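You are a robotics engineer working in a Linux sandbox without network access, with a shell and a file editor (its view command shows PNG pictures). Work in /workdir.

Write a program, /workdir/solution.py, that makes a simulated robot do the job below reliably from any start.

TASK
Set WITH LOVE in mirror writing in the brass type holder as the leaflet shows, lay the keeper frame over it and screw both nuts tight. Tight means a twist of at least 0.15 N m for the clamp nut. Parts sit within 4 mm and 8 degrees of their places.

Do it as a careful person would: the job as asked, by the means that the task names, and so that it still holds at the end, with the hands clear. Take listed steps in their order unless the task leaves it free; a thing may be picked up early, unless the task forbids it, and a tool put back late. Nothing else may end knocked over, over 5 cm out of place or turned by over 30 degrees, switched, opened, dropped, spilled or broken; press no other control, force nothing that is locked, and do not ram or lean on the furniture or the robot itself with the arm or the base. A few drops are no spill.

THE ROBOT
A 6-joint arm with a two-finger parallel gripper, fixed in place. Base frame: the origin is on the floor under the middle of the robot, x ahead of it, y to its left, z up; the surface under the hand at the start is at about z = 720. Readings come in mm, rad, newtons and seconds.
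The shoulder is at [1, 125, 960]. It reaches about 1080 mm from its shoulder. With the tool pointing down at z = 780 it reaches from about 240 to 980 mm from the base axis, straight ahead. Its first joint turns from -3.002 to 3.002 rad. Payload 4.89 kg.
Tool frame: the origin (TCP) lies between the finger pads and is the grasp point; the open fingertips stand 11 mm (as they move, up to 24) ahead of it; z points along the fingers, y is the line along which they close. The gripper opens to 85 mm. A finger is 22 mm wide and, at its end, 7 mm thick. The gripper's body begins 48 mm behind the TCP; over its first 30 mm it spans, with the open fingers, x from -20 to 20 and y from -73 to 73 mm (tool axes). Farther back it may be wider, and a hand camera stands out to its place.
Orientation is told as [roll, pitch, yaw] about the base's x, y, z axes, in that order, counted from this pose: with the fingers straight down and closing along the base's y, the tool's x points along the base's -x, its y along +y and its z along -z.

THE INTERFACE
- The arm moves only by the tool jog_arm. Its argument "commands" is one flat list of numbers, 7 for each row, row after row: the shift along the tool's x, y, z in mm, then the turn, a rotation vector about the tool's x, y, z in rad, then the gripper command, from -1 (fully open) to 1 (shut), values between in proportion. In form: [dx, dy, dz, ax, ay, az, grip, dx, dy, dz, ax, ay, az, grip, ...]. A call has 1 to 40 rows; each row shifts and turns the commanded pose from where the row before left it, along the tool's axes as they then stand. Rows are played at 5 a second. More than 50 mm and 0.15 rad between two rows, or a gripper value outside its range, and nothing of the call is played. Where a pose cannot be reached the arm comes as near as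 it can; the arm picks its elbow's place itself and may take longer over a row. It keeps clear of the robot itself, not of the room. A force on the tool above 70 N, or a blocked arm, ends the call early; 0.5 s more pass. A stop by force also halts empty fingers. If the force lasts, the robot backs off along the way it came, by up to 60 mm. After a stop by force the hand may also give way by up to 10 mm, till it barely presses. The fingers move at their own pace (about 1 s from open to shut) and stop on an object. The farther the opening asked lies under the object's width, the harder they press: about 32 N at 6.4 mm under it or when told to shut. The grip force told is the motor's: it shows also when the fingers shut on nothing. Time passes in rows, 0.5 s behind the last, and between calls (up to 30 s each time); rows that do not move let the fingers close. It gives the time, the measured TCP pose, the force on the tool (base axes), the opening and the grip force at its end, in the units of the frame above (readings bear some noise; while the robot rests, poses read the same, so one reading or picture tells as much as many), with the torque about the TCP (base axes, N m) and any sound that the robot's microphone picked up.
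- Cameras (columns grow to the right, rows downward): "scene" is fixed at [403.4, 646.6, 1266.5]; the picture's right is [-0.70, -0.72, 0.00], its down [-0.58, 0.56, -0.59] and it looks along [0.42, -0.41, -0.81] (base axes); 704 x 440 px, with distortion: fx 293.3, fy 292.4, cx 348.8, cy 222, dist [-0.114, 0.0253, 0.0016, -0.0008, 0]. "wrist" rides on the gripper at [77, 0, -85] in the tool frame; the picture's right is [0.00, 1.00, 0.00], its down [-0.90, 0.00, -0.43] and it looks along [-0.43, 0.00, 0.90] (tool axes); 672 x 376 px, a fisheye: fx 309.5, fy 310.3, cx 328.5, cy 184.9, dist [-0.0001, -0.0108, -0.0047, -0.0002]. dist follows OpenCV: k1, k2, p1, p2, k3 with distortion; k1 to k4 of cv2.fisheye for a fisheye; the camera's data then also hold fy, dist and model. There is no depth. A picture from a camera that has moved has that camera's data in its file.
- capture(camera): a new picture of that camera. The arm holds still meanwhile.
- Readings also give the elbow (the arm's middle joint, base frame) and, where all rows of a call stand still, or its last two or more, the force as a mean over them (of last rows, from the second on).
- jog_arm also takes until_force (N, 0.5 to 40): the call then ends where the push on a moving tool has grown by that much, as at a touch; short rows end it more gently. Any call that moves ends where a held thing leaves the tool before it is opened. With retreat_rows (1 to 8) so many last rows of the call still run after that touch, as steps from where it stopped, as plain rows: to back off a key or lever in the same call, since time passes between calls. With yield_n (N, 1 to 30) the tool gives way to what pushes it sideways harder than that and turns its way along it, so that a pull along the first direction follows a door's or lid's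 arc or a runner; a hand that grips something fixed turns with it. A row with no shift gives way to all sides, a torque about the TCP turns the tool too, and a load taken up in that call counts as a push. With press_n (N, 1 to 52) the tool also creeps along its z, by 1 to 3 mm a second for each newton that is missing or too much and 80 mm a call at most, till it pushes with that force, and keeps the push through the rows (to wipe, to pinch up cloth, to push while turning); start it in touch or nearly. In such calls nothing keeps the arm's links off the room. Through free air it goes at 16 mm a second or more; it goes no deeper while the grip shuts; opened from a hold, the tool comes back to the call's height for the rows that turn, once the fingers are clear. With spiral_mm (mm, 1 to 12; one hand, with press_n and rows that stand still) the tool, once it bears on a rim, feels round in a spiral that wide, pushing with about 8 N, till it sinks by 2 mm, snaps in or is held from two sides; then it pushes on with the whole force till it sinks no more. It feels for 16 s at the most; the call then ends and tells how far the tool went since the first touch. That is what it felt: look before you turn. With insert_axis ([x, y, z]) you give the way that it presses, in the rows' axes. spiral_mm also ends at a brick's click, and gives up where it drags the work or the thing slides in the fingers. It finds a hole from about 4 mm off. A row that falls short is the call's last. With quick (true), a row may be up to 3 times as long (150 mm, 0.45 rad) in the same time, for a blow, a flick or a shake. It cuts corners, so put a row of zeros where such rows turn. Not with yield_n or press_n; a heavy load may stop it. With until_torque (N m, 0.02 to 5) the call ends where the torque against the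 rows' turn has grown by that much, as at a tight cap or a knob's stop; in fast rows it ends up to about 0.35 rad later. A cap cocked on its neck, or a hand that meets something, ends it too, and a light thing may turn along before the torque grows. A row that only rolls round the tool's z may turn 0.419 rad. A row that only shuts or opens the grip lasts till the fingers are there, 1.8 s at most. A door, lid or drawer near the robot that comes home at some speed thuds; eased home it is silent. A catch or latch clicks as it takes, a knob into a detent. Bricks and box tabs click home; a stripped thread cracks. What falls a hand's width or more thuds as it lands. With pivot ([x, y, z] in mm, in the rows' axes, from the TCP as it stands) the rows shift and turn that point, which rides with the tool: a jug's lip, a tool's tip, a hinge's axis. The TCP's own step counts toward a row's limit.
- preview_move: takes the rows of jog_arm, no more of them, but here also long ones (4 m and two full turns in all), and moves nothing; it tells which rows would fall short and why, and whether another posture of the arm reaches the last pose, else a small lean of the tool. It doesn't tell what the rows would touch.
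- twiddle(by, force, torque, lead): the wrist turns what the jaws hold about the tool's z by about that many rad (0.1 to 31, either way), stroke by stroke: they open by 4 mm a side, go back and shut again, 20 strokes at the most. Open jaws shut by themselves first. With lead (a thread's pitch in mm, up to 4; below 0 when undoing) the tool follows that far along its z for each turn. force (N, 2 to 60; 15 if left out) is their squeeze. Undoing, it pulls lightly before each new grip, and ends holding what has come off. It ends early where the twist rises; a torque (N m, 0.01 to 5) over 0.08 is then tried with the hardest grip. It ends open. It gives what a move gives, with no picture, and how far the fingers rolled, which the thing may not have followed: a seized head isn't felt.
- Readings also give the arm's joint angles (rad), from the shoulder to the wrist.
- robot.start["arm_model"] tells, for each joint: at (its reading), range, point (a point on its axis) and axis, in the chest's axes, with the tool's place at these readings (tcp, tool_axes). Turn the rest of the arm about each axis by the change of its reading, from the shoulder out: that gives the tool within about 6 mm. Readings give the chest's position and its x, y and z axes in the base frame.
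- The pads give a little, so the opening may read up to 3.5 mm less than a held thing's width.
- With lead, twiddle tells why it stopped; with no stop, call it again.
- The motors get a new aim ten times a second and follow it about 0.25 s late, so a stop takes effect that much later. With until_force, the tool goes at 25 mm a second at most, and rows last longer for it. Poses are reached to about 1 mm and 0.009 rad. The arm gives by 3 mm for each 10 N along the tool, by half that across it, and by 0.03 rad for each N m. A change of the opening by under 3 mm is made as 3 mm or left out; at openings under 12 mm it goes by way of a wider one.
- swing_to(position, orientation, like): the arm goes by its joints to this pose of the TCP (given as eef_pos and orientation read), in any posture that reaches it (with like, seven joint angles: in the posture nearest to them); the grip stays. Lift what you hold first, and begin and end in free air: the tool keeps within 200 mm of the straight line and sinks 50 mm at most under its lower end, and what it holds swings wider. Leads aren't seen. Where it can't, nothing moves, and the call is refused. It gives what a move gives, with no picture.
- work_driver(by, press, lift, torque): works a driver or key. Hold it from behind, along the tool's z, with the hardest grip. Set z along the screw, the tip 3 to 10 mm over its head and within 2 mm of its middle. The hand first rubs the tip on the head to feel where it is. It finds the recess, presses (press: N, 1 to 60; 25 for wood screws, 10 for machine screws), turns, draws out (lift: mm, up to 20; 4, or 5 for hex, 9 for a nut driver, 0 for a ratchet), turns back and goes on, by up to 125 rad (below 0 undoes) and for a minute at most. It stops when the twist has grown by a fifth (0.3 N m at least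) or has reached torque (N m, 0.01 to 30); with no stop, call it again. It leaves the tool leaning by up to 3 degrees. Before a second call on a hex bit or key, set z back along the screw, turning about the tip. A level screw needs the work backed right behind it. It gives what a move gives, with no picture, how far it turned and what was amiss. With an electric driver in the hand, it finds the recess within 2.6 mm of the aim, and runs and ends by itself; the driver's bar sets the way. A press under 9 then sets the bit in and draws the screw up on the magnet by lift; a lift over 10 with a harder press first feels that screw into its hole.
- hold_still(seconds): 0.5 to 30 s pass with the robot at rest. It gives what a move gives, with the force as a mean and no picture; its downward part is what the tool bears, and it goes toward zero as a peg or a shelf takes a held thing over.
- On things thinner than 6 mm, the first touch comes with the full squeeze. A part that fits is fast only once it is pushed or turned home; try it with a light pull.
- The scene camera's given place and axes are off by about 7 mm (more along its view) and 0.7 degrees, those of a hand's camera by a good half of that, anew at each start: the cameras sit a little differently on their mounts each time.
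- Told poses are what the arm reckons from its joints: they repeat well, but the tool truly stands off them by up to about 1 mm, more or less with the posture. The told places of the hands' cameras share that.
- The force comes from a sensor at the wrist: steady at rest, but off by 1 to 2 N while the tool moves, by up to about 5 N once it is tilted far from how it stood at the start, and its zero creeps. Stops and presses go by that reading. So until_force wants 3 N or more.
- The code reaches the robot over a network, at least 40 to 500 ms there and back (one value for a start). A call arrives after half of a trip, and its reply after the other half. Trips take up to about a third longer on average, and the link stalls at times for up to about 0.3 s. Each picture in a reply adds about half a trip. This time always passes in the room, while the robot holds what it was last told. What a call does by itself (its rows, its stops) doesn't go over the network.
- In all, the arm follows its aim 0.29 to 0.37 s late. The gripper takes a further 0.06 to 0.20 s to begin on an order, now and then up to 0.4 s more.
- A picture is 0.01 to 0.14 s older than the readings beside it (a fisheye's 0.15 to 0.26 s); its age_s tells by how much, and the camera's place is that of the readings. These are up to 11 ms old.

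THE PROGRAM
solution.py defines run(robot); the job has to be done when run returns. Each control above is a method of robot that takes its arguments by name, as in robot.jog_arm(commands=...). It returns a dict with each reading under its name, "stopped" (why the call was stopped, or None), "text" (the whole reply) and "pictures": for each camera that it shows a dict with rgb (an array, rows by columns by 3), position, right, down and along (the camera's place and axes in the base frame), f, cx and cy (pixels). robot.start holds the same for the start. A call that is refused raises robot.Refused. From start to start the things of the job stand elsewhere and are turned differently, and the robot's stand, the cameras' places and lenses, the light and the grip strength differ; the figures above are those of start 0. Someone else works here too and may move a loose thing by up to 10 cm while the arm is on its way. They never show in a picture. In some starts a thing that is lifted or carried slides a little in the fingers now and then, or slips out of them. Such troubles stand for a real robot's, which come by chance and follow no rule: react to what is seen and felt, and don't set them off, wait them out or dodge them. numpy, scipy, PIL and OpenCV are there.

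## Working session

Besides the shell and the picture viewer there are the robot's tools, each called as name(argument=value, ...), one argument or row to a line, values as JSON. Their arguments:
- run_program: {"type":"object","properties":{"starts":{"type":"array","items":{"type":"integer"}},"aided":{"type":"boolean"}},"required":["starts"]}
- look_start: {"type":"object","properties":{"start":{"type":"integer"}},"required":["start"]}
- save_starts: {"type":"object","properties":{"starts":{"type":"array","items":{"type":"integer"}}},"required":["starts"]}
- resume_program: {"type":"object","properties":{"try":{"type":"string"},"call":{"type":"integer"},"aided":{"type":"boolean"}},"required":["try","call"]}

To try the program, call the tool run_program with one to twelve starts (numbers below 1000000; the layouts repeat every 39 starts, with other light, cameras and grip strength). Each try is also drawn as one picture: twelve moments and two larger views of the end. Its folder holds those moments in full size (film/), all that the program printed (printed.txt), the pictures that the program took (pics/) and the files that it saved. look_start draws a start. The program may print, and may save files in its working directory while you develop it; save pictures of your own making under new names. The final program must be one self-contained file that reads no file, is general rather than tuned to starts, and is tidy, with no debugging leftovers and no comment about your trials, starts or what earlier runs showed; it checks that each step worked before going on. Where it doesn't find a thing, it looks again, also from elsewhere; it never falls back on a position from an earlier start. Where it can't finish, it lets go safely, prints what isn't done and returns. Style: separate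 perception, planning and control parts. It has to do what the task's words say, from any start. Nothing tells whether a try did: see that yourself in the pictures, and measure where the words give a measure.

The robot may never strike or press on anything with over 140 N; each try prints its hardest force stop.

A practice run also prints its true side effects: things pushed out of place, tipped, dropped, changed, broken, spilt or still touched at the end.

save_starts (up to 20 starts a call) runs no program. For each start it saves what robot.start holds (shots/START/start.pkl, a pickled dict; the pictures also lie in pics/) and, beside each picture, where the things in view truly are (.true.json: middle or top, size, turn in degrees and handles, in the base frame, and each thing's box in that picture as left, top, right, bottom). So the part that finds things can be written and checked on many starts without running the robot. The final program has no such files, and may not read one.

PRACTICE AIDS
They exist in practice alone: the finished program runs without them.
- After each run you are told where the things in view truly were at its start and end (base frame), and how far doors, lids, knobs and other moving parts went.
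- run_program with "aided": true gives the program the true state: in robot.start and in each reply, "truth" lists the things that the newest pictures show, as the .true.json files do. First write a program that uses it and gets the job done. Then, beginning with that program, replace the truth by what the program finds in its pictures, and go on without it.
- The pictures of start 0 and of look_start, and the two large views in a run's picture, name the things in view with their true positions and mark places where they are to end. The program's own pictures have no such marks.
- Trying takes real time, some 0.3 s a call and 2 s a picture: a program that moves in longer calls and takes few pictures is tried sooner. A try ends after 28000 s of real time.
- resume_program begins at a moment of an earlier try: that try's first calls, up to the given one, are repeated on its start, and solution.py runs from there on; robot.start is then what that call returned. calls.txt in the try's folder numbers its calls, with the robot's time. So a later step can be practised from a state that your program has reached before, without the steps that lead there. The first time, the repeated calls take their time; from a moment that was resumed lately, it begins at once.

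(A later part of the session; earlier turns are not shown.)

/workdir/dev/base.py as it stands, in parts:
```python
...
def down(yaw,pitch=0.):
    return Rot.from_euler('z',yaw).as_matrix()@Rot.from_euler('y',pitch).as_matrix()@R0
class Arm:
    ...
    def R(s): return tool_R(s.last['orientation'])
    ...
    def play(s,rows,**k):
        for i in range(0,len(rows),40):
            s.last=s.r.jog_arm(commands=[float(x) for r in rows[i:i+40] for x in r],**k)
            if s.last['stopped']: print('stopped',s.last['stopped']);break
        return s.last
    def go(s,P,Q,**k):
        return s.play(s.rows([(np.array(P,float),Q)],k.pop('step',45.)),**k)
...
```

```bash
cd /workdir && cat src/b_kit.py
```

```text
# ======================================================================================
# The kit and the hand
# ======================================================================================
# The holder's frame lies in the middle of its top face, with x along the line of type and
# y toward the leaflet. The line begins at +x, and the letters' heads point to +y.

TABLE_HEIGHT = 720.0
LINE = "WITH LOVE"
SPACER = " "
WIDTH = {"W": 23.0, "I": 9.0, "T": 14.0, "H": 17.0, SPACER: 7.0, "L": 12.0, "O": 18.0, "V": 16.0,
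         "E": 13.0, "K": 15.0, "N": 20.0}
FOOT_HALF, FOOT_HEIGHT = 13.0, 4.8
BODY_HALF, BODY_HEIGHT, SPACER_HEIGHT, CHAMFER = 10.0, 20.2, 16.0, 1.0
TYPE_HEIGHT, STROKE = 22.6, 3.0

HOLDER_HALF, HOLDER_HEIGHT = (102.0, 25.0), 13.0
POCKET_HALF, POCKET_DEPTH = (65.5, 13.5), 5.0
STUD_X, STUD_RADIUS, STUD_HEIGHT = 86.0, 3.0, 18.0
KEEPER_HALF, WINDOW_HALF, KEEPER_THICKNESS, HOLE_RADIUS = (102.0, 22.0), (65.8, 10.7), 5.0, 3.7
NUT_RADIUS, NUT_HEIGHT, HUB_RADIUS, HUB_HEIGHT = 10.8, 14.0, 6.0, 5.0

BOARD_THICKNESS = 10.0
BOARD = Box([-300, -150, -HOLDER_HEIGHT - BOARD_THICKNESS], [300, 170, -HOLDER_HEIGHT])

PAD_HALF_WIDTH, PAD_THICKNESS, PAD_LENGTH = 11.0, 7.0, 38.0
FULL_OPENING = 85.0
CAMERA_ON_TOOL = make_pose(np.column_stack([Y, [-0.9026, 0, -0.4305], [-0.4305, 0, 0.9026]]),
                           (76.8, 0.0, -84.6))

BRASS, INK, BLACK, STEEL = range(4)


def tip_ahead(opening):
    """How far the fingertips stand ahead of the tool's origin."""
    return float(np.interp(opening, [0, 12, 20, 25, 34, 42, 53, 64, 75, 85],
                           [23.9, 24.3, 24.2, 24.1, 23.3, 22.4, 20.5, 17.8, 14.6, 10.8]))


def finger_boxes(opening):
    """The pads, their backs and the links over them, in the tool's frame."""
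    tip, inner = tip_ahead(opening), opening / 2
    boxes = []
    for s in (-1, 1):
        boxes += [Box([-PAD_HALF_WIDTH, s * inner, tip - PAD_LENGTH],
                      [PAD_HALF_WIDTH, s * (inner + PAD_THICKNESS), tip]),
                  Box([-8, s * (inner + 5), tip - PAD_LENGTH], [8, s * (inner + 14), tip - 5]),
                  Box([-20, s * (inner + 2), -48], [20, s * max(inner + 36, 66), tip - 33])]
    return boxes


def pen_strokes(letter):
    """The middle lines of a letter's strokes, mirrored as they stand on the slug."""
    angles = np.linspace(0, 2 * np.pi, 25)
    strokes = {
        "W": [[(-1, 1), (-0.52, -1), (0, 0.6), (0.52, -1), (1, 1)]],
        "I": [[(0, -1), (0, 1)], [(-1, 1), (1, 1)], [(-1, -1), (1, -1)]],
        "T": [[(0, -1), (0, 1)], [(-1, 1), (1, 1)]],
        "H": [[(-1, -1), (-1, 1)], [(1, -1), (1, 1)], [(-1, 0), (1, 0)]],
        "L": [[(1, 1), (1, -1), (-1, -1)]],
        "O": [np.column_stack([np.cos(angles), np.sin(angles)])],
        "V": [[(-1, 1), (0, -1), (1, 1)]],
        "E": [[(-1, 1), (1, 1), (1, -1), (-1, -1)], [(1, 0), (-0.7, 0)]],
        "K": [[(1, -1), (1, 1)], [(-1, 1), (1, -0.2)], [(0.3, 0.2), (-1, -1)]],
        "N": [[(1, -1), (1, 1), (-1, -1), (-1, 1)]],
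    }[letter]
    return [np.array(line, float) * [(WIDTH[letter] - 5) / 2, 6.0] for line in strokes]


def stroke_offsets(letter, points):
    """For each point of the face, the vector to the nearest middle line of the letter."""
    starts = np.vstack([line[:-1] for line in pen_strokes(letter)])
    spans = np.vstack([line[1:] for line in pen_strokes(letter)]) - starts
    along = np.clip(((points[:, None] - starts) * spans).sum(-1) / (spans ** 2).sum(-1), 0, 1)
    offsets = starts + along[..., None] * spans - points[:, None]
    return offsets[np.arange(len(points)), np.linalg.norm(offsets, axis=-1).argmin(1)]


class Shape:
    """A part as the camera meets it: solid boxes, points on its edges, spots of its surface."""

    def __init__(self, solids):
        self.solids = solids
        self.edges = np.zeros((0, 7))     # point, direction, length that it stands for
        self.skin = np.zeros((0, 8))      # point, normal, area that it stands for, material
        self.hull = np.vstack([box.corners() for box in solids])

    def add_line(self, corners, spacing=2.0):
        corners = np.array(corners, float)
        for a, b in zip(corners[:-1], corners[1:]):
            length = np.linalg.norm(b - a)
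            count = max(1, round(length / spacing))
            rows = [[*(a + (b - a) * (i + 0.5) / count), *unit(b - a), length / count] for i in range(count)]
            self.edges = np.vstack([self.edges, rows])

    def add_rectangle(self, half, z, spacing):
        self.add_line([(half[0] * i, half[1] * j, z) for i, j in
                       [(-1, -1), (1, -1), (1, 1), (-1, 1), (-1, -1)]], spacing)

    def add_circle(self, x, z, radius, count):
        angles = np.linspace(0, 2 * np.pi, count + 1)
        radius /= np.cos(np.pi / count)
        self.add_line([(x + radius * np.cos(a), radius * np.sin(a), z) for a in angles], 100)

    def add_face(self, corner, u, v, material, spacing=2.5):
        """A rectangle spanned by u and v; it faces along u x v. Returns its rows of the skin."""
        u, v = np.array(u, float), np.array(v, float)
        counts = [max(1, round(np.linalg.norm(side) / spacing)) for side in (u, v)]
        normal = np.cross(u, v)
        rows = [[*(corner + u * (i + 0.5) / counts[0] + v * (j + 0.5) / counts[1]), *unit(normal),
                 np.linalg.norm(normal) / np.prod(counts), material] for i, j in np.ndindex(*counts)]
        self.skin = np.vstack([self.skin, rows])
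        return self.skin[-len(rows):]

    def add_walls(self, box, material):
        """The four upright faces of a box."""
        dx, dy, dz = np.diag(box.high - box.low)
        for corner, u in ((box.low, dx), (box.low + dx, dy), (box.low + dx + dy, -dx), (box.low + dy, -dy)):
            self.add_face(corner, u, dz, material)

    def boxes(self, pose):
        return [box.placed(pose) for box in self.solids]

    def visible(self, rows, pose, eye):
        """The rows of edges or skin that the part itself does not hide from the eye."""
        local_eye = apply(inverse(pose), eye)
        return rows[in_sight(rows[:, :3], local_eye, [box.grown(-0.05) for box in self.solids])]

    def resting(self, pose, height):
        """The pose, raised or lowered till the part's lowest point is at that height."""
        return shift(z=height - apply(pose, self.hull)[:, 2].min()) @ pose

    def middle(self, pose):
        return apply(pose, (self.hull.min(0) + self.hull.max(0)) / 2)


def body_height(kind):
    return SPACER_HEIGHT if kind == SPACER else BODY_HEIGHT


@lru_cache(None)
def slug_shape(kind):
    """A slug's frame lies in the middle of its sole, with x across its width and z to its face."""
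    half, top = WIDTH[kind] / 2, body_height(kind)
    foot = centred_box(half, FOOT_HALF, 0, FOOT_HEIGHT)
    body = centred_box(half, BODY_HALF, FOOT_HEIGHT - 0.2, top - CHAMFER)
    crown = centred_box(half - 0.6, BODY_HALF - CHAMFER, top - CHAMFER - 0.2, top)
    shape = Shape([foot, body, crown])
    flank = [(FOOT_HALF, 0), (FOOT_HALF, FOOT_HEIGHT), (BODY_HALF, FOOT_HEIGHT), (BODY_HALF, top - CHAMFER)]
    profile = [(-y, z) for y, z in flank[::-1]] + flank
    for x in (-half, half):
        shape.add_line([(x, y, z) for y, z in profile])
    for y, z in profile:
        shape.add_line([(-half, y, z), (half, y, z)])
    shape.add_rectangle(crown.high, top, 2.0)
    shape.add_walls(foot, BRASS)
    shape.add_walls(body, BRASS)
    shape.add_face(foot.low, 2 * FOOT_HALF * Y, 2 * half * X, BRASS)
    for y in (-FOOT_HALF, BODY_HALF):
        shape.add_face(np.array([-half, y, FOOT_HEIGHT]), 2 * half * X, (FOOT_HALF - BODY_HALF) * Y, BRASS)
    face = shape.add_face(crown.high * [-1, -1, 1], 2 * crown.high[0] * X, 2 * crown.high[1] * Y, BRASS, 1.25)
    if kind != SPACER:
        raised = np.linalg.norm(stroke_offsets(kind, face[:, :2]), axis=1) < STROKE / 2
        face[raised, 2], face[~raised, 7] = TYPE_HEIGHT, INK
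        shape.edges = np.vstack([shape.edges, letter_outline(kind)])
        shape.hull = np.vstack([shape.hull, face[raised, :3]])
    return shape


def letter_outline(letter, spacing=1.5):
    """Edge rows round the raised letter."""
    grid = np.mgrid[-12:12:0.1, -9:9:0.1].transpose(1, 2, 0)
    near = np.linalg.norm(stroke_offsets(letter, grid.reshape(-1, 2)), axis=1) < STROKE / 2
    loops, _ = cv2.findContours(near.reshape(grid.shape[:2]).astype(np.uint8), cv2.RETR_LIST,
                                cv2.CHAIN_APPROX_NONE)
    points = np.vstack([grid[loop[:, 0, 1], loop[:, 0, 0]][::round(spacing / 0.115)] for loop in loops])
    offsets = stroke_offsets(letter, points)
    inward = unit(offsets)
    points = points + offsets - inward * STROKE / 2
    return np.array([[*p, TYPE_HEIGHT, n[1], -n[0], 0, spacing] for p, n in zip(points, inward)])


@lru_cache(None)
def holder_shape():
    studs = [centred_box(STUD_RADIUS, STUD_RADIUS, 0, STUD_HEIGHT).placed(shift(s * STUD_X)) for s in (-1, 1)]
    shape = Shape(frame_boxes(HOLDER_HALF, POCKET_HALF, -HOLDER_HEIGHT, 0) + studs)
    shape.add_rectangle(HOLDER_HALF, 0, 4.0)
    shape.add_rectangle(POCKET_HALF, 0, 3.0)
    shape.add_face(np.array([-HOLDER_HALF[0], -HOLDER_HALF[1], 0]),
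                   2 * HOLDER_HALF[0] * X, 2 * HOLDER_HALF[1] * Y, BRASS, 6.0)
    return shape


@lru_cache(None)
def keeper_shape():
    """The keeper's frame lies in the middle of its lower face."""
    top = KEEPER_THICKNESS
    shape = Shape(frame_boxes(KEEPER_HALF, WINDOW_HALF, 0, top))
    for s in (-1, 1):
        shape.add_line([(x * (KEEPER_HALF[0] - 4), s * KEEPER_HALF[1], top) for x in (-1, 1)], 4.0)
        shape.add_line([(s * KEEPER_HALF[0], y * (KEEPER_HALF[1] - 4), top) for y in (-1, 1)], 3.0)
        shape.add_circle(s * STUD_X, top, HOLE_RADIUS, 12)
    shape.add_rectangle(WINDOW_HALF, top, 3.0)
    for box in shape.solids:
        dx, dy, dz = np.diag(box.high - box.low)
        shape.add_face(box.low + dz, dx, dy, STEEL, 6.0)
    return shape


@lru_cache(None)
def nut_shape():
    """A nut's frame lies in the middle of its hub's end, with z to its knurled head."""
    side = NUT_RADIUS * np.cos(np.pi / 4)
    head = [centred_box(side, side, HUB_HEIGHT, NUT_HEIGHT).placed(turn(Z, a * np.pi / 12)) for a in range(6)]
    shape = Shape(head + [centred_box(HUB_RADIUS - 1, HUB_RADIUS - 1, 0, HUB_HEIGHT)])
    for z in (HUB_HEIGHT, NUT_HEIGHT):
        shape.add_circle(0, z, NUT_RADIUS, 36)
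    for z in (0, NUT_HEIGHT):
        shape.add_circle(0, z, STUD_RADIUS + 0.3, 12)
    for box in head[:2]:
        dx, dy, dz = (box.pose[:3, :3] * (box.high - box.low)).T
        shape.add_face(apply(box.pose, box.low) + dz, dx, dy, BLACK)
        shape.add_face(apply(box.pose, box.low), dy, dx, BLACK)
    for angle in np.arange(16) * np.pi / 8:
        rim = turn(Z, angle)
        shape.add_face(apply(rim, [NUT_RADIUS, -2.1, HUB_HEIGHT]), 4.2 * rim[:3, 1],
                       (NUT_HEIGHT - HUB_HEIGHT) * Z, BLACK)
    return shape
```

```bash
cd /workdir && cat src/c_vision.py
```

```text
# ======================================================================================
# Perception: pictures and the fitting of shapes to them
# ======================================================================================

def soft_step(value, width):
    return 0.5 + 0.5 * np.tanh(value / width)


def yellowness(rgb):
    return np.log((rgb[..., 1] + 8) / (rgb[..., 2] + 8))


def lightness(rgb):
    return np.log((rgb[..., 0] + rgb[..., 1]) / 2 + 8)


class View:
    """A picture with its camera. The mount is the camera's true pose in the frame of its told pose."""

    def __init__(self, picture, mount=None, opening=None):
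        self.lens = {key: value for key, value in picture.items() if key != "rgb"}
        self.rgb = np.asarray(picture["rgb"], np.float32)
        axes = np.column_stack([picture["right"], picture["down"], picture["along"]])
        self.told = make_pose(Rotation.from_matrix(axes).as_matrix(), picture["position"])
        self.tool = self.told @ inverse(CAMERA_ON_TOOL)
        self.fingers = [] if opening is None else [box.placed(self.tool) for box in finger_boxes(opening)]
        self.remount(np.eye(4) if mount is None else mount)

    def remount(self, mount):
        self.camera = self.told @ mount
        self.eye = self.camera[:3, 3]

    def project(self, points, camera=None):
        local = apply(inverse(self.camera if camera is None else camera), points)
        k = self.lens["dist"]
        if self.lens["model"] == "fisheye":
            radius = np.hypot(local[..., 0], local[..., 1]) + 1e-9
            angle = np.arctan2(radius, local[..., 2])
            flat = local[..., :2] * (angle * np.polyval([*k[3::-1], 1], angle ** 2) / radius)[..., None]
            flat[angle > 1.05] = 9.0
        else:
            flat = local[..., :2] / np.maximum(local[..., 2:], 1e-3)
            flat = flat * np.polyval([k[4], k[1], k[0], 1], np.minimum((flat ** 2).sum(-1), 4))[..., None]
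        return flat * [self.lens["f"], self.lens["fy"]] + [self.lens["cx"], self.lens["cy"]]

    def shows(self, points, blockers=(), margin=1.0):
        """Which points are in the picture, and behind neither the fingers nor the blockers."""
        pixels = self.project(points)
        inside = ((pixels > 2) & (pixels < np.array(self.rgb.shape[1::-1]) - 3)).all(-1)
        return inside & in_sight(points, self.eye, [box.grown(margin) for box in self.fingers] + list(blockers))

    def colours(self, pixels):
        pixels = np.clip(pixels, -1e4, 1e4).astype(np.float32)
        return cv2.remap(self.rgb, pixels[..., 0], pixels[..., 1], cv2.INTER_LINEAR,
                         borderMode=cv2.BORDER_REPLICATE)

    def onto_level(self, points, height):
        """Where the sight lines through the points meet a level plane."""
        rays = points - self.eye
        return self.eye + rays * ((height - self.eye[2]) / rays[..., 2])[..., None]

    def find_edges(self, points, directions, reach):
        """Seeks a step in colour across each edge point. Returns pixels, normals and strengths."""
        pixels = self.project(points)
        along = unit(self.project(points + 0.2 * directions) - pixels)
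        across = along[:, ::-1] * [-1, 1]
        offsets = np.arange(-reach - 2, reach + 2.01, 0.25)
        line = pixels[:, None] + offsets[:, None] * across[:, None]
        rgb = sum(self.colours(line + k * along[:, None]) for k in (-1, 0, 1)) / 3
        profile = np.dstack([rgb, 110 * yellowness(rgb)])
        slope = 4 * np.linalg.norm(ndimage.gaussian_filter1d(profile, 1.6, axis=1, order=1), axis=2)
        peaks = (slope == ndimage.maximum_filter1d(slope, 3, axis=1)) & (np.abs(offsets) <= reach)
        worth = peaks * np.sqrt(slope) * np.exp(-(offsets / reach) ** 2)
        rows, best = np.arange(len(points)), np.clip(worth.argmax(1), 1, len(offsets) - 2)
        before, top, after = (slope[rows, best + k] for k in (-1, 0, 1))
        fine = np.clip(0.5 * (before - after) / np.minimum(before - 2 * top + after, -1e-6), -1, 1)
        strength = soft_step(top - 6, 3) * (worth.max(1) > 0)
        return pixels + (offsets[best] + 0.25 * fine)[:, None] * across, across, strength


class EdgeMatch:
    """The edges of a shape, each tied to the line in one picture where it was found."""

    def __init__(self, view, shape, pose, reach, blockers=()):
        rows = shape.visible(shape.edges, pose, view.eye)
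        rows = rows[view.shows(apply(pose, rows[:, :3]), blockers)]
        self.view, self.points = view, rows[:, :3]
        self.pixels, self.normals, self.strength = np.zeros((0, 2)), np.zeros((0, 2)), np.zeros(0)
        if len(rows):
            self.pixels, self.normals, self.strength = view.find_edges(
                apply(pose, self.points), rows[:, 3:6] @ pose[:3, :3].T, reach)

    def misses(self, pose, camera=None):
        return ((self.view.project(apply(pose, self.points), camera) - self.pixels) * self.normals).sum(1)


LEVEL = (5, 5, 0.4, 0.004, 0.004, 0.2)       # how far a fit may shift and turn a part that stands level
LOOSE = (5, 5, 3, 0.15, 0.15, 0.2)


def fit_pose(views, shape, pose, play=LEVEL, reaches=(3, 2, 1.5, 1.2), blockers=(), axes=np.eye(3)):
    """Moves the shape till its edges lie on those of the pictures.

    Returns the pose and the share of the visible edges that were found.
    """
    step, stiffness, support = np.zeros(6), np.diag(1 / np.array(play, float) ** 2), 0.0
    probes = np.diag([0.05] * 3 + [0.001] * 3)
    for reach in reaches:
        matches = [EdgeMatch(view, shape, nudged(pose, step, axes), reach, blockers) for view in views]
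        strength = np.concatenate([match.strength for match in matches])
        if len(strength) < 8:
            return pose, 0.0

        def misses(change):
            moved = nudged(pose, change, axes)
            return np.concatenate([match.misses(moved) for match in matches])

        miss = misses(step)
        slopes = np.column_stack([(misses(step + probe) - miss) / probe.sum() for probe in probes])
        for _ in range(4):
            weight = strength / (1 + (miss / (0.35 * reach)) ** 2)
            change = -np.linalg.solve((slopes.T * weight) @ slopes + stiffness,
                                      slopes.T @ (weight * miss) + stiffness @ step)
            step, miss = step + change, miss + slopes @ change
        support = float(np.mean(strength * (np.abs(miss) < 0.8)))
    return nudged(pose, step, axes), support


class Patch:
    """One picture redrawn on a level plane, as maps of how well each spot suits an edge or a material."""
    BINS = 8
    AREA_WEIGHT = 0.25

    def __init__(self, view, centre, half, holder, blockers=(), step=0.5):
        self.view, self.centre, self.step = view, np.array(centre, float), step
        self.middle = round(half / step)
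        axis = np.arange(-self.middle, self.middle + 1) * step
        self.points = self.centre + axis[:, None, None] * X + axis[None, :, None] * Y
        self.rgb = cv2.GaussianBlur(view.colours(view.project(self.points)), (0, 0), 0.7)
        coarse = view.shows(self.points[::3, ::3], blockers, margin=2.0).astype(np.uint8)
        self.valid = cv2.erode(cv2.resize(coarse, self.rgb.shape[:2]), np.ones((3, 3))) > 0
        self.materials = self._materials(holder)
        edges = self._edges()
        self.sharp = (np.concatenate([edges, self.materials]) * self.valid).astype(np.float32)
        broad = [cv2.GaussianBlur(cv2.dilate(edge, np.ones((3, 3))), (0, 0), 1.0) for edge in edges]
        self.broad = (np.concatenate([broad, self.materials]) * self.valid).astype(np.float32)

    def _materials(self, holder):
        yellow, light = yellowness(self.rgb), lightness(self.rgb)
        ground = apply(inverse(holder), self.view.onto_level(self.points, holder[2, 3] + BOARD.high[2]))
        on_board = ((ground > BOARD.low) & (ground < BOARD.high))[..., :2].all(-1)
        wood, ground_light = -np.inf, np.zeros_like(light)
        for area, tint in ((on_board, 0.3), (~on_board, 0.0)):
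            sample = area & self.valid
            if sample.sum() > 0.12 * self.valid.sum():
                wood = max(wood, np.percentile(yellow[sample], 35) + tint)
            if sample.any():
                ground_light[area] = np.median(light[sample])
        brass = soft_step(yellow - wood - 0.14, 0.05) if np.isfinite(wood) else np.zeros_like(light)
        glare = soft_step(self.rgb[..., 1] - 215, 10) * (1 - brass)
        darker = ground_light - light
        black = soft_step(darker - 0.45, 0.12) * (1 - brass)
        ink = soft_step(darker - 0.15, 0.25) * (1 - brass)
        return np.array([2 * brass + 1.2 * glare - 1, 1.5 * ink - 1 + 0.5 * (1 - brass - glare),
                         2 * black - 1, 0.3 - brass - black])

    def _edges(self):
        channels = np.dstack([lightness(self.rgb), 1.5 * yellowness(self.rgb)])
        gx, gy = (cv2.Sobel(channels, -1, *order) / 8 for order in ((0, 1), (1, 0)))
        angles = np.arange(self.BINS) * np.pi / self.BINS
        along = np.array([np.linalg.norm(gx * np.cos(a) + gy * np.sin(a), axis=-1) for a in angles])
        maps = []
        for across, lengthwise in zip(np.roll(along, self.BINS // 2, axis=0), along):
            rise = np.maximum(across - 0.7 * lengthwise - 0.5 * cv2.GaussianBlur(across, (0, 0), 2.5), 0)
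            maps.append(1.3 * rise / (rise + 0.03) - 0.3)
        return np.array(maps, np.float32)

    def _template(self, shape, pose):
        """The map, row, column and weight for each visible edge point and spot of the shape."""
        view, axes, height = self.view, pose[:3, :3].T, self.centre[2]
        edges, skin = (shape.visible(rows, pose, view.eye) for rows in (shape.edges, shape.skin))
        points = apply(pose, edges[:, :3])
        spots = view.onto_level(points, height)
        run = (view.onto_level(points + 0.1 * edges[:, 3:6] @ axes, height) - spots) / 0.1
        bins = np.round(np.arctan2(run[:, 1], run[:, 0]) * self.BINS / np.pi) % self.BINS
        points = apply(pose, skin[:, :3])
        sight = view.eye - points
        facing = np.maximum((skin[:, 3:6] @ axes * sight).sum(1) / sight[:, 2], 0)
        spots = np.vstack([spots, view.onto_level(points, height)])
        cells = np.round((spots - self.centre)[:, :2] / self.step).astype(int) + self.middle
        weights = np.concatenate([edges[:, 6] * np.linalg.norm(run, axis=1),
                                  self.AREA_WEIGHT * skin[:, 6] * facing])
        return np.concatenate([bins, self.BINS + skin[:, 7]]).astype(int), cells, weights.astype(np.float32)

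    def votes(self, shape, pose, reach, stride):
        """The shape's score for every level shift of up to reach cells, in steps of stride."""
        maps, cells, weights = self._template(shape, pose)
        keep = (np.abs(cells - self.middle) <= self.middle - reach).all(1)
        windows = sliding_window_view(self.broad, (2 * reach + 1,) * 2, axis=(1, 2))[..., ::stride, ::stride]
        rows, columns = (cells[keep] - reach).T
        return np.tensordot(weights[keep], windows[maps[keep], rows, columns], 1)

    def score(self, shape, pose):
        """The shape's score at exactly this pose, and the score that a perfect picture would give."""
        maps, cells, weights = self._template(shape, pose)
        keep = (np.abs(cells - self.middle) <= self.middle).all(1)
        rows, columns = cells[keep].T
        return np.array([weights[keep] @ self.sharp[maps[keep], rows, columns],
                         weights[keep] @ self.valid[rows, columns]])


def best_shift(patches, shape, pose, reach, stride=3):
    """Slides the shape over the patches by up to reach mm. Returns the best score and its pose."""
    step = patches[0].step
    cells = stride * round(reach / step / stride)
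    votes = sum(patch.votes(shape, pose, cells, stride) for patch in patches)
    best = np.unravel_index(votes.argmax(), votes.shape)
    return float(votes.max()), shift(*(np.array(best) * stride - cells) * step) @ pose
```

```bash
cd /workdir && cat dev/base.py && cat solution.py | tail -80 && cat tab.py dev/mont.py
```

```text
import numpy as np, cv2, pickle
from scipy.spatial.transform import Rotation as Rot
R0=np.diag([-1.,1,-1])
def tool_R(o): return Rot.from_euler('xyz',o).as_matrix()@R0
def down(yaw,pitch=0.):
    return Rot.from_euler('z',yaw).as_matrix()@Rot.from_euler('y',pitch).as_matrix()@R0
class Arm:
    def __init__(s,robot):
        s.r=robot; s.last=robot.start; s.g=-1.
    @property
    def p(s): return np.array(s.last['eef_pos'],float)
    @property
    def R(s): return tool_R(s.last['orientation'])
    def rows(s,way,step=45.,ang=0.14):
        p,R=s.p,s.R; out=[]
        for P,Q in way:
            rv=Rot.from_matrix(R.T@Q).as_rotvec()
            n=int(max(1,np.ceil(np.linalg.norm(P-p)/step),np.ceil(np.linalg.norm(rv)/ang)))
            d=(P-p)/n
            for i in range(n):
                out.append(list(R.T@d)+list(rv/n)+[s.g])
                R=R@Rot.from_rotvec(rv/n).as_matrix()
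            p=np.array(P,float)
        return out
    def play(s,rows,**k):
        for i in range(0,len(rows),40):
            s.last=s.r.jog_arm(commands=[float(x) for r in rows[i:i+40] for x in r],**k)
            if s.last['stopped']: print('stopped',s.last['stopped']);break
        return s.last
    def go(s,P,Q,**k):
        return s.play(s.rows([(np.array(P,float),Q)],k.pop('step',45.)),**k)
    def look(s,target,yaw,pitch,dist):
        Q=down(yaw,pitch)
        cam=np.array(target,float)-dist*Q@np.array([-.431,0,.902])
        s.go(cam-Q@np.array([77,0,-85.]),Q)
        return s.r.capture(camera='wrist')
import numpy as np, cv2, pickle
from scipy.spatial.transform import Rotation as Rot
R0=np.diag([-1.,1,-1])
def tool_R(o): return Rot.from_euler('xyz',o).as_matrix()@R0
def down(yaw,pitch=0.):
    return Rot.from_euler('z',yaw).as_matrix()@Rot.from_euler('y',pitch).as_matrix()@R0
class Arm:
    def __init__(s,robot):
        s.r=robot; s.last=robot.start; s.g=-1.
    @property
    def p(s): return np.array(s.last['eef_pos'],float)
    @property
    def R(s): return tool_R(s.last['orientation'])
    def rows(s,way,step=45.,ang=0.14):
        p,R=s.p,s.R; out=[]
        for P,Q in way:
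            rv=Rot.from_matrix(R.T@Q).as_rotvec()
            n=int(max(1,np.ceil(np.linalg.norm(P-p)/step),np.ceil(np.linalg.norm(rv)/ang)))
            d=(P-p)/n
            for i in range(n):
                out.append(list(R.T@d)+list(rv/n)+[s.g])
                R=R@Rot.from_rotvec(rv/n).as_matrix()
            p=np.array(P,float)
        return out
    def play(s,rows,**k):
        for i in range(0,len(rows),40):
            s.last=s.r.jog_arm(commands=[float(x) for r in rows[i:i+40] for x in r],**k)
            if s.last['stopped']: print('stopped',s.last['stopped']);break
        return s.last
    def go(s,P,Q,**k):
        return s.play(s.rows([(np.array(P,float),Q)],k.pop('step',45.)),**k)
    def look(s,target,yaw,pitch,dist):
        Q=down(yaw,pitch)
        cam=np.array(target,float)-dist*Q@np.array([-.431,0,.902])
        s.go(cam-Q@np.array([77,0,-85.]),Q)
        return s.r.capture(camera='wrist')
def run(robot):
    a=Arm(robot); log=[]; T={}
    def upd(r):
        for t in r['truth']['things'] if isinstance(r['truth'],dict) else r['truth']:
            T[t['name']]=t
    upd(robot.start)
    k=T['keeper frame']; ang=np.radians(k['yaw'])
    ex=np.array([np.cos(ang),np.sin(ang),0]); ey=np.array([-np.sin(ang),np.cos(ang),0])
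    c=np.array(k['centre'][:2]+[0])-100*ey
    B=lambda x,y,z: c+x*ex+y*ey+[0,0,z]
    Y=ang+np.pi/2
    def look(tag,t,yaw,pitch,dist):
        r=a.look(t,Y+np.radians(yaw),pitch,dist); upd(r)
        log.append(dict(tag=tag,pic=r['pictures']['wrist'],p=a.p,R=a.R,j=a.last['joint angles'],w=a.last['grip_width'],truth=dict(T),board=(c,ang)))
    look('over',B(0,-40,730),0,0.445,420)
    look('holder',B(0,-10,745),0,0.445,190)
    look('holder',B(0,-10,745),0,0,190)
    look('holder',B(0,-10,745),-90,0,190)
    a.go(a.p,down(Y))
    look('holder',B(0,-10,745),90,0,190)
    for x in(-260,-130,0,130,260): look('survey',B(x,-55,730),0,0.22,240)
    for n,t in list(T.items()):
        if 'slug' in n and (t['tilt'] or 'spacer' in n):
            for yaw in(-100,0,100):
                look(n,np.array(T[n]['centre'],float),yaw,0,170)
            a.go(a.p+[0,0,20],down(Y))
    pickle.dump(log,open('data.pkl','wb'))
import json,pickle,numpy as np,sys
def truth(s):
    T={}
    for c in('scene','wrist'):
        for t in json.load(open(f'shots/{s}/pics/000_{c}.true.json'))['things']:
            T[(t['name'],tuple(t['centre']))]=t
    return list(T.values())
if __name__=='__main__':
  for s in map(int,sys.argv[1:]):
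    T=truth(s)
    d=pickle.load(open(f'shots/{s}/start.pkl','rb'))
    b=[t for t in T if t['name']=='keeper frame'][0]
    a=np.radians(b['yaw']);R=np.array([[np.cos(a),np.sin(a)],[-np.sin(a),np.cos(a)]])
    c=np.array(b['centre'][:2])-R.T@[0,100]
    print('S',s,'board',c.round(),b['yaw'],'kz',b['foot_top_z'])
    o=''
    for t in T:
        if t is b or t['name'] in('type kit board','clamp nut','type holder'): continue
        p=R@(np.array(t['centre'][:2])-c)
        n=t['name'].replace('letter ','').replace(' slug','').replace('clamp ','').replace('type ','').replace(' frame','').replace('spacer','_')
        if n in 'kn' and t['tilt']==0 and abs(t['yaw']-b['yaw'])<2: continue
        o+=' %s(%d,%d,%d%s%s)'%(n,p[0],p[1],(t['yaw']-b['yaw']+180)%360-180,' T%d'%t['tilt'] if t['tilt'] else '', ' z%d'%(t['foot_top_z'][0]-b['foot_top_z'][0]+20) if t['foot_top_z'][0]-b['foot_top_z'][0]!=-10 else '')
    print(o)
import cv2,sys,numpy as np
out=sys.argv[1]; cols=int(sys.argv[2]); sc=float(sys.argv[3])
ims=[cv2.resize(cv2.imread(f),None,fx=sc,fy=sc,interpolation=cv2.INTER_CUBIC) for f in sys.argv[4:]]
H=max(i.shape[0] for i in ims);W=max(i.shape[1] for i in ims)
rows=(len(ims)+cols-1)//cols
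M=np.zeros((rows*H,cols*W,3),np.uint8)
for k,i in enumerate(ims): M[k//cols*H:k//cols*H+i.shape[0],k%cols*W:k%cols*W+i.shape[1]]=i
cv2.imwrite(out,M)
```

View /workdir/start0/pics/000_scene.png

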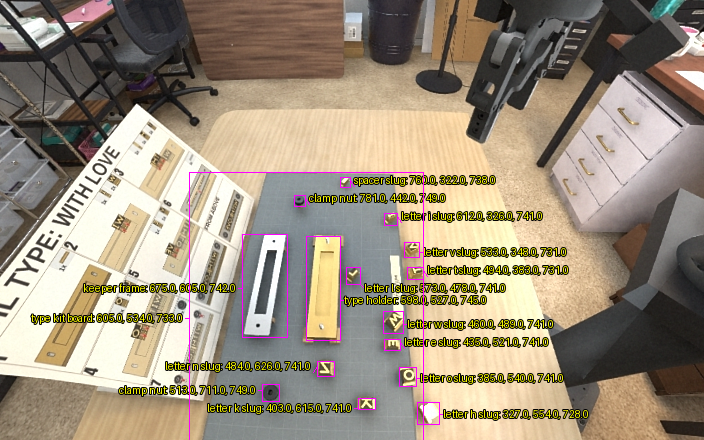

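View /workdir/start0/pics/000_wrist.png

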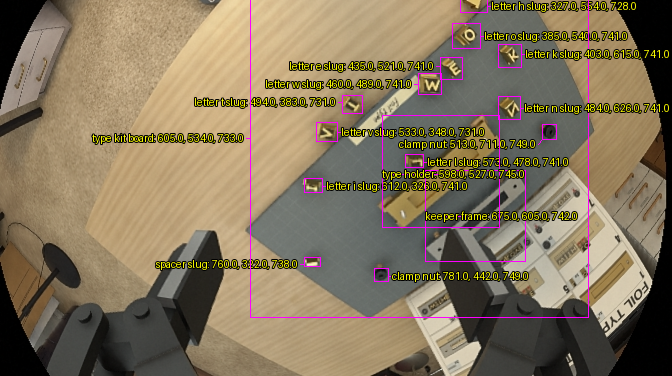

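```bash
cd /workdir && python3 -c "
import pickle,numpy as np,cv2
d=pickle.load(open('runs/006_start13/data.pkl','rb'))
ims=[e['pic']['rgb'][...,::-1] for e in d]
print(len(d),[e['tag'] for e in d])
for k,v in d[4]['truth'].items(): print(k,v)
ims=ims[:12]
M=np.vstack([np.hstack(ims[i*3:i*3+3]) for i in range(4)])
cv2.imwrite('v.png',M)
"
```

```text
19 ['over', 'holder', 'holder', 'holder', 'holder', 'survey', 'survey', 'survey', 'survey', 'survey', 'spacer slug', 'spacer slug', 'spacer slug', 'letter l slug', 'letter l slug', 'letter l slug', 'letter v slug', 'letter v slug', 'letter v slug']
letter w slug {'name': 'letter w slug', 'centre': [688.0, 313.0, 741.0], 'size': [23.0, 26.0, 23.0], 'yaw': 54.0, 'tilt': 0, 'foot_top_z': [730.0, 753.0]}
letter i slug {'name': 'letter i slug', 'centre': [614.0, 337.0, 731.0], 'size': [9.0, 26.0, 23.0], 'yaw': 55.0, 'tilt': 0, 'foot_top_z': [720.0, 743.0]}
letter t slug {'name': 'letter t slug', 'centre': [722.0, 359.0, 741.0], 'size': [14.0, 26.0, 23.0], 'yaw': -174.0, 'tilt': 0, 'foot_top_z': [730.0, 753.0]}
letter h slug {'name': 'letter h slug', 'centre': [468.0, 704.0, 731.0], 'size': [17.0, 26.0, 23.0], 'yaw': 48.0, 'tilt': 0, 'foot_top_z': [720.0, 743.0]}
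spacer slug {'name': 'spacer slug', 'centre': [782.0, 252.0, 738.0], 'size': [7.0, 26.0, 16.0], 'yaw': -25.0, 'tilt': 0, 'foot_top_z': [730.0, 746.0]}
letter l slug {'name': 'letter l slug', 'centre': [471.0, 494.0, 736.0], 'size': [12.0, 26.0, 23.0], 'yaw': 123.0, 'tilt': 32, 'foot_top_z': [719.0, 753.0]}
letter o slug {'name': 'letter o slug', 'centre': [634.0, 434.0, 741.0], 'size': [18.0, 26.0, 23.0], 'yaw': 81.0, 'tilt': 0, 'foot_top_z': [730.0, 753.0]}
letter v slug {'name': 'letter v slug', 'centre': [829.0, 174.0, 736.0], 'size': [16.0, 26.0, 23.0], 'yaw': -109.0, 'tilt': 27, 'foot_top_z': [719.0, 753.0]}
letter e slug {'name': 'letter e slug', 'centre': [742.0, 219.0, 731.0], 'size': [13.0, 26.0, 23.0], 'yaw': -122.0, 'tilt': 0, 'foot_top_z': [720.0, 743.0]}
keeper frame {'name': 'keeper frame', 'centre': [781.0, 569.0, 742.0], 'size': [204.0, 44.0, 5.0], 'yaw': -45.0, 'tilt': 0, 'foot_top_z': [740.0, 745.0]}
clamp nut {'name': 'clamp nut', 'centre': [887.0, 407.0, 749.0], 'size': [22.0, 21.0, 14.0], 'yaw': -45.0, 'tilt': 0, 'foot_top_z': [742.0, 756.0]}
letter k slug {'name': 'letter k slug', 'centre': [509.0, 580.0, 741.0], 'size': [15.0, 26.0, 23.0], 'yaw': -45.0, 'tilt': 0, 'foot_top_z': [730.0, 753.0]}
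type holder {'name': 'type holder', 'centre': [704.0, 491.0, 745.0], 'size': [204.0, 50.0, 31.0], 'yaw': -45.0, 'tilt': 0, 'foot_top_z': [730.0, 761.0]}
letter n slug {'name': 'letter n slug', 'centre': [590.0, 590.0, 741.0], 'size': [20.0, 26.0, 23.0], 'yaw': -45.0, 'tilt': 0, 'foot_top_z': [730.0, 753.0]}
type kit board {'name': 'type kit board', 'centre': [711.0, 499.0, 733.0], 'size': [600.0, 320.0, 27.0], 'yaw': -45.0, 'tilt': 0, 'foot_top_z': [720.0, 747.0]}
```

View /workdir/v.png

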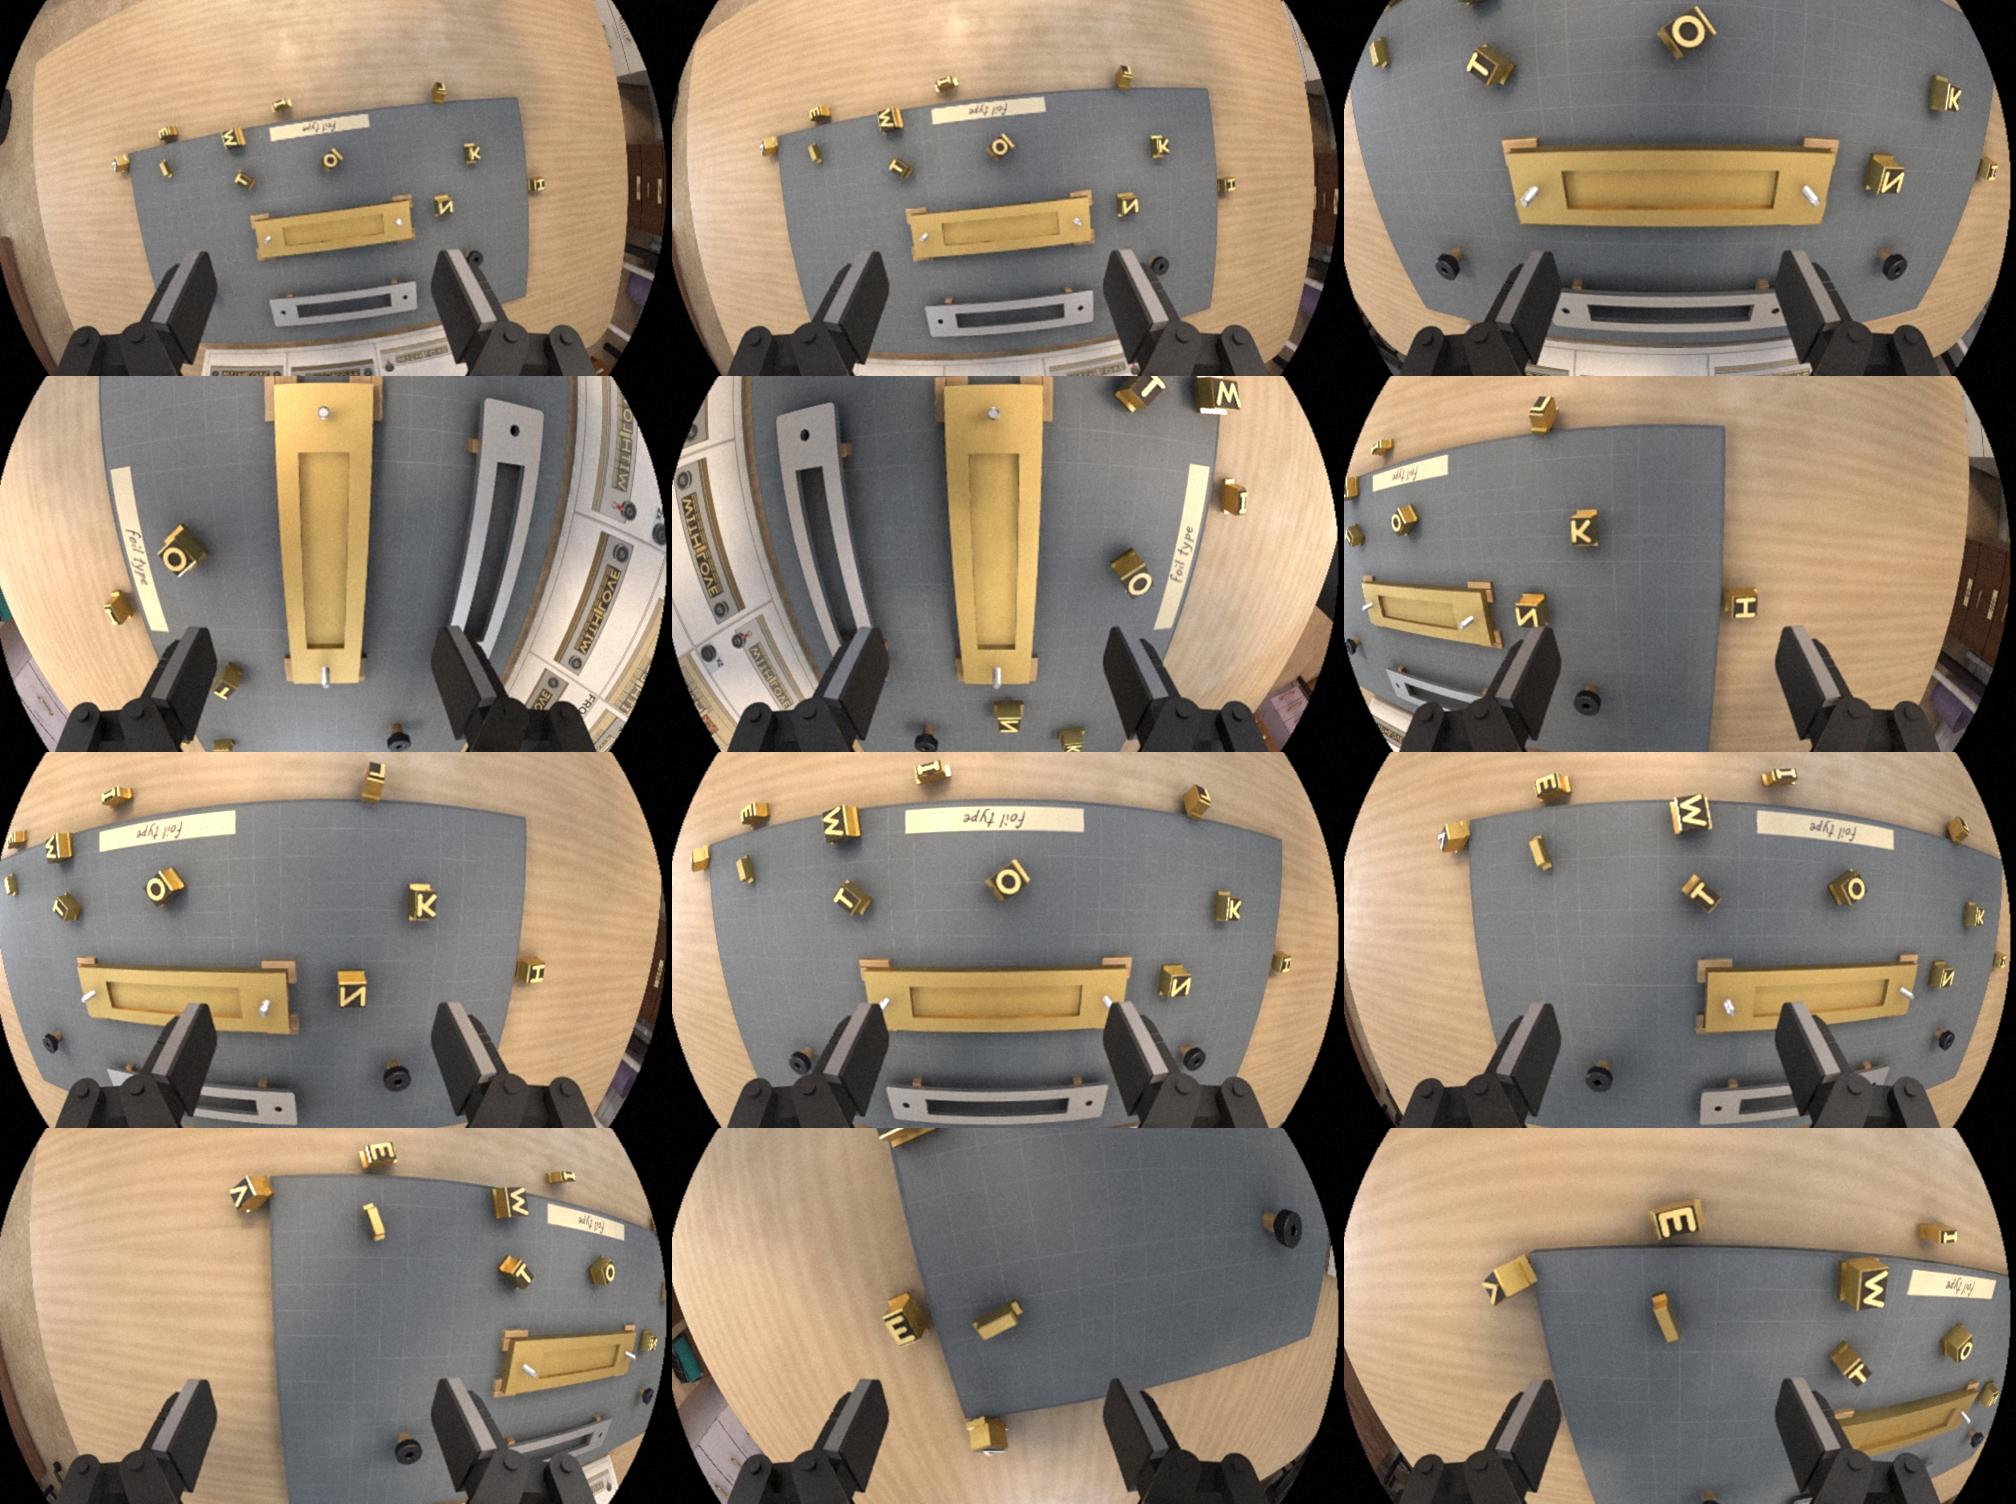

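```bash
cd /workdir && python3 -c "
import pickle,numpy as np,cv2
from scipy.spatial.transform import Rotation as Rot
np.set_printoptions(precision=2,suppress=True,linewidth=200)
for s in (13,12,19):
  d=pickle.load(open(f'runs/006_start{s}/data.pkl','rb'))
  print(d[0]['board'])
  for e in d[:6]: print(e['tag'],e['p'],np.degrees(Rot.from_matrix(e['R']@np.diag([-1,1,-1])).as_euler('xyz')),np.array(e['j']),e['pic']['position'],e['pic']['age_s'])
"; cat runs/006_start13/printed.txt | head; head -12 runs/006_start13/calls.txt | cut -c1-300
```

```text
(array([710.29, 498.29,   0.  ]), np.float64(-0.7853981633974483))
over [ 666.5  460.1 1036.7] [-1.72 20.91 36.61] [ 0.5   1.12  0.    0.05  0.81  1.65 -0.13] [ 631.8  437.4 1142.7] 0.172
holder [680.  472.5 982.9] [-0.97 21.77 38.79] [ 0.5   1.18  0.    0.07  0.88  1.65 -0.16] [ 648.1  448.2 1089.9] 0.189
holder [699.7 487.4 831.7] [-0.4   0.29 45.09] [ 0.48  0.9   0.    1.07  1.97  1.58 -0.3 ] [645.5 432.5 916.3] 0.183
holder [699.6 494.6 831.4] [  0.11   0.11 -45.21] [0.49 0.91 0.   1.06 1.96 1.57 1.28] [645.6 548.6 916.1] 0.191
holder [707.  487.4 831.3] [  0.11   0.11 134.76] [ 0.48  0.91  0.    1.04  1.95  1.57 -1.87] [760.8 432.9 916.1] 0.193
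survey [488.6 644.3 863.9] [-0.29 12.43 45.32] [0.81 0.92 0.   0.91 1.6  1.57 0.02] [448.6 604.1 963.1] 0.181
(array([640.29, 428.29,   0.  ]), np.float64(-0.7853981633974483))
over [ 635.2  423.1 1040.2] [ 0.11 25.5  44.98] [ 0.49  0.89  0.    0.49  0.95  1.7  -0.27] [ 612.3  400.  1149.6] 0.182
holder [656.2 444.6 825.3] [ 0.   25.73 44.98] [ 0.5   1.03  0.    0.78  1.38  1.69 -0.26] [633.3 421.4 934.7] 0.169
holder [630.3 417.1 831.7] [-0.   -0.29 44.98] [ 0.44  0.68  0.    1.48  2.16  1.57 -0.35] [576.2 362.3 915.8] 0.167
holder [629.5 424.4 831. ] [ -0.11  -0.29 -44.92] [0.45 0.69 0.   1.46 2.15 1.58 1.24] [575.4 479.2 915.2] 0.193
holder [637.1 418.  831.4] [  0.11  -0.11 135.22] [ 0.44  0.69  0.    1.45  2.14  1.57 -1.92] [692.  363.9 915.8] 0.189
survey [419.4 575.8 862.8] [-0.11 12.49 44.81] [0.81 0.68 0.   1.34 1.8  1.57 0.03] [379.3 536.3 962. ] 0.181
(array([533.29, 463.29,   0.  ]), np.float64(-0.7853981633974483))
over [ 527.9  458.  1039.7] [-0.11 25.38 45.09] [ 0.6   0.67  0.    0.88  1.11  1.65 -0.17] [ 504.4  434.6 1148.9] 0.231
holder [549.2 478.9 825.1] [ 0.06 25.5  44.98] [ 0.61  0.87  0.    1.09  1.52  1.65 -0.16] [525.7 455.8 934.6] 0.249
holder [522.2 453.1 831.7] [ 0.23  0.11 44.86] [ 0.56  0.56  0.    1.68  2.24  1.57 -0.22] [467.8 399.  916.3] 0.253
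holder [523.1 459.3 831.7] [  0.    -0.29 -44.98] [0.58 0.57 0.   1.67 2.24 1.58 1.36] [468.5 514.1 915.5] 0.245
holder [529.8 452.7 831.6] [  0.11  -0.11 134.99] [ 0.56  0.58  0.    1.66  2.24  1.57 -1.8 ] [583.9 398.7 915.9] 0.25
survey [312.7 610.1 863.5] [ 0.11 12.49 45.09] [0.96 0.63 0.   1.42 1.84 1.53 0.17] [272.2 570.  962.5] 0.242
1 2.5 s jog_arm
2 2.6 s capture
3 3.9 s jog_arm
4 4.0 s capture
5 5.8 s jog_arm
6 6.0 s capture
7 9.2 s jog_arm
8 9.3 s capture
9 12.6 s jog_arm
10 15.8 s jog_arm
11 15.9 s capture
12 19.2 s jog_arm
```

```bash
cd /workdir && cat > dev/t_fine.py <<'EOF'
def run(robot):
    np.set_printoptions(precision=2,suppress=True,linewidth=200)
    a=Arm(robot)
    print(robot.start['arm_model'])
    print({k:v for k,v in robot.start.items() if k not in('pictures','arm_model','truth')})
    Q=down(-np.pi/4); P=np.array([597,527,800.])
    def show(tag,P,Q):
        print(tag,a.p-P,1000*Rot.from_matrix(a.R@Q.T).as_rotvec(),a.last['t'],a.last['ft_force'],a.last['moment'])
    a.go(P,Q); show('go',P,Q)
    for i in range(4):
        a.play([[0,0,0,0,0,0,-1]]); show('zero',P,Q)
    for i in range(8):
        a.play([list(Q.T@[0.2,0,0])+[0,0,0,-1]]); show('x+.2',P,Q)
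    for i in range(8):
        a.play([list(Q.T@[-0.2,0,0])+[0,0,0,-1]]); show('x-.2',P,Q)
    for i in range(4):
        a.go(P,Q); show('again',P,Q)
    for d in ([30,0,0],[0,0,0],[0,30,0],[0,0,0],[0,0,30],[0,0,0],[-100,-100,50],[0,0,0]):
        a.go(P+d,Q); show('go %s'%d,P+d,Q)
        a.go(P+d,Q); show('   again',P+d,Q)
        a.go(P+d,Q); show('   again',P+d,Q)
    for i in range(8):
        a.play([[0,0,0,0,0,0.002,-1]]); show('rz+2',P,Q)
    print(a.last['text'])
    r=robot.preview_move(commands=[0,500,0,0,0,0,-1]); print(r)
    r=robot.preview_move(commands=[-900,0,0,0,0,0,-1]); print(r)
    r=robot.preview_move(commands=[0,0,0,0,0,5,-1]); print(r)
EOF
cat dev/base.py dev/t_fine.py > solution.py
```

```text
(no output)
```

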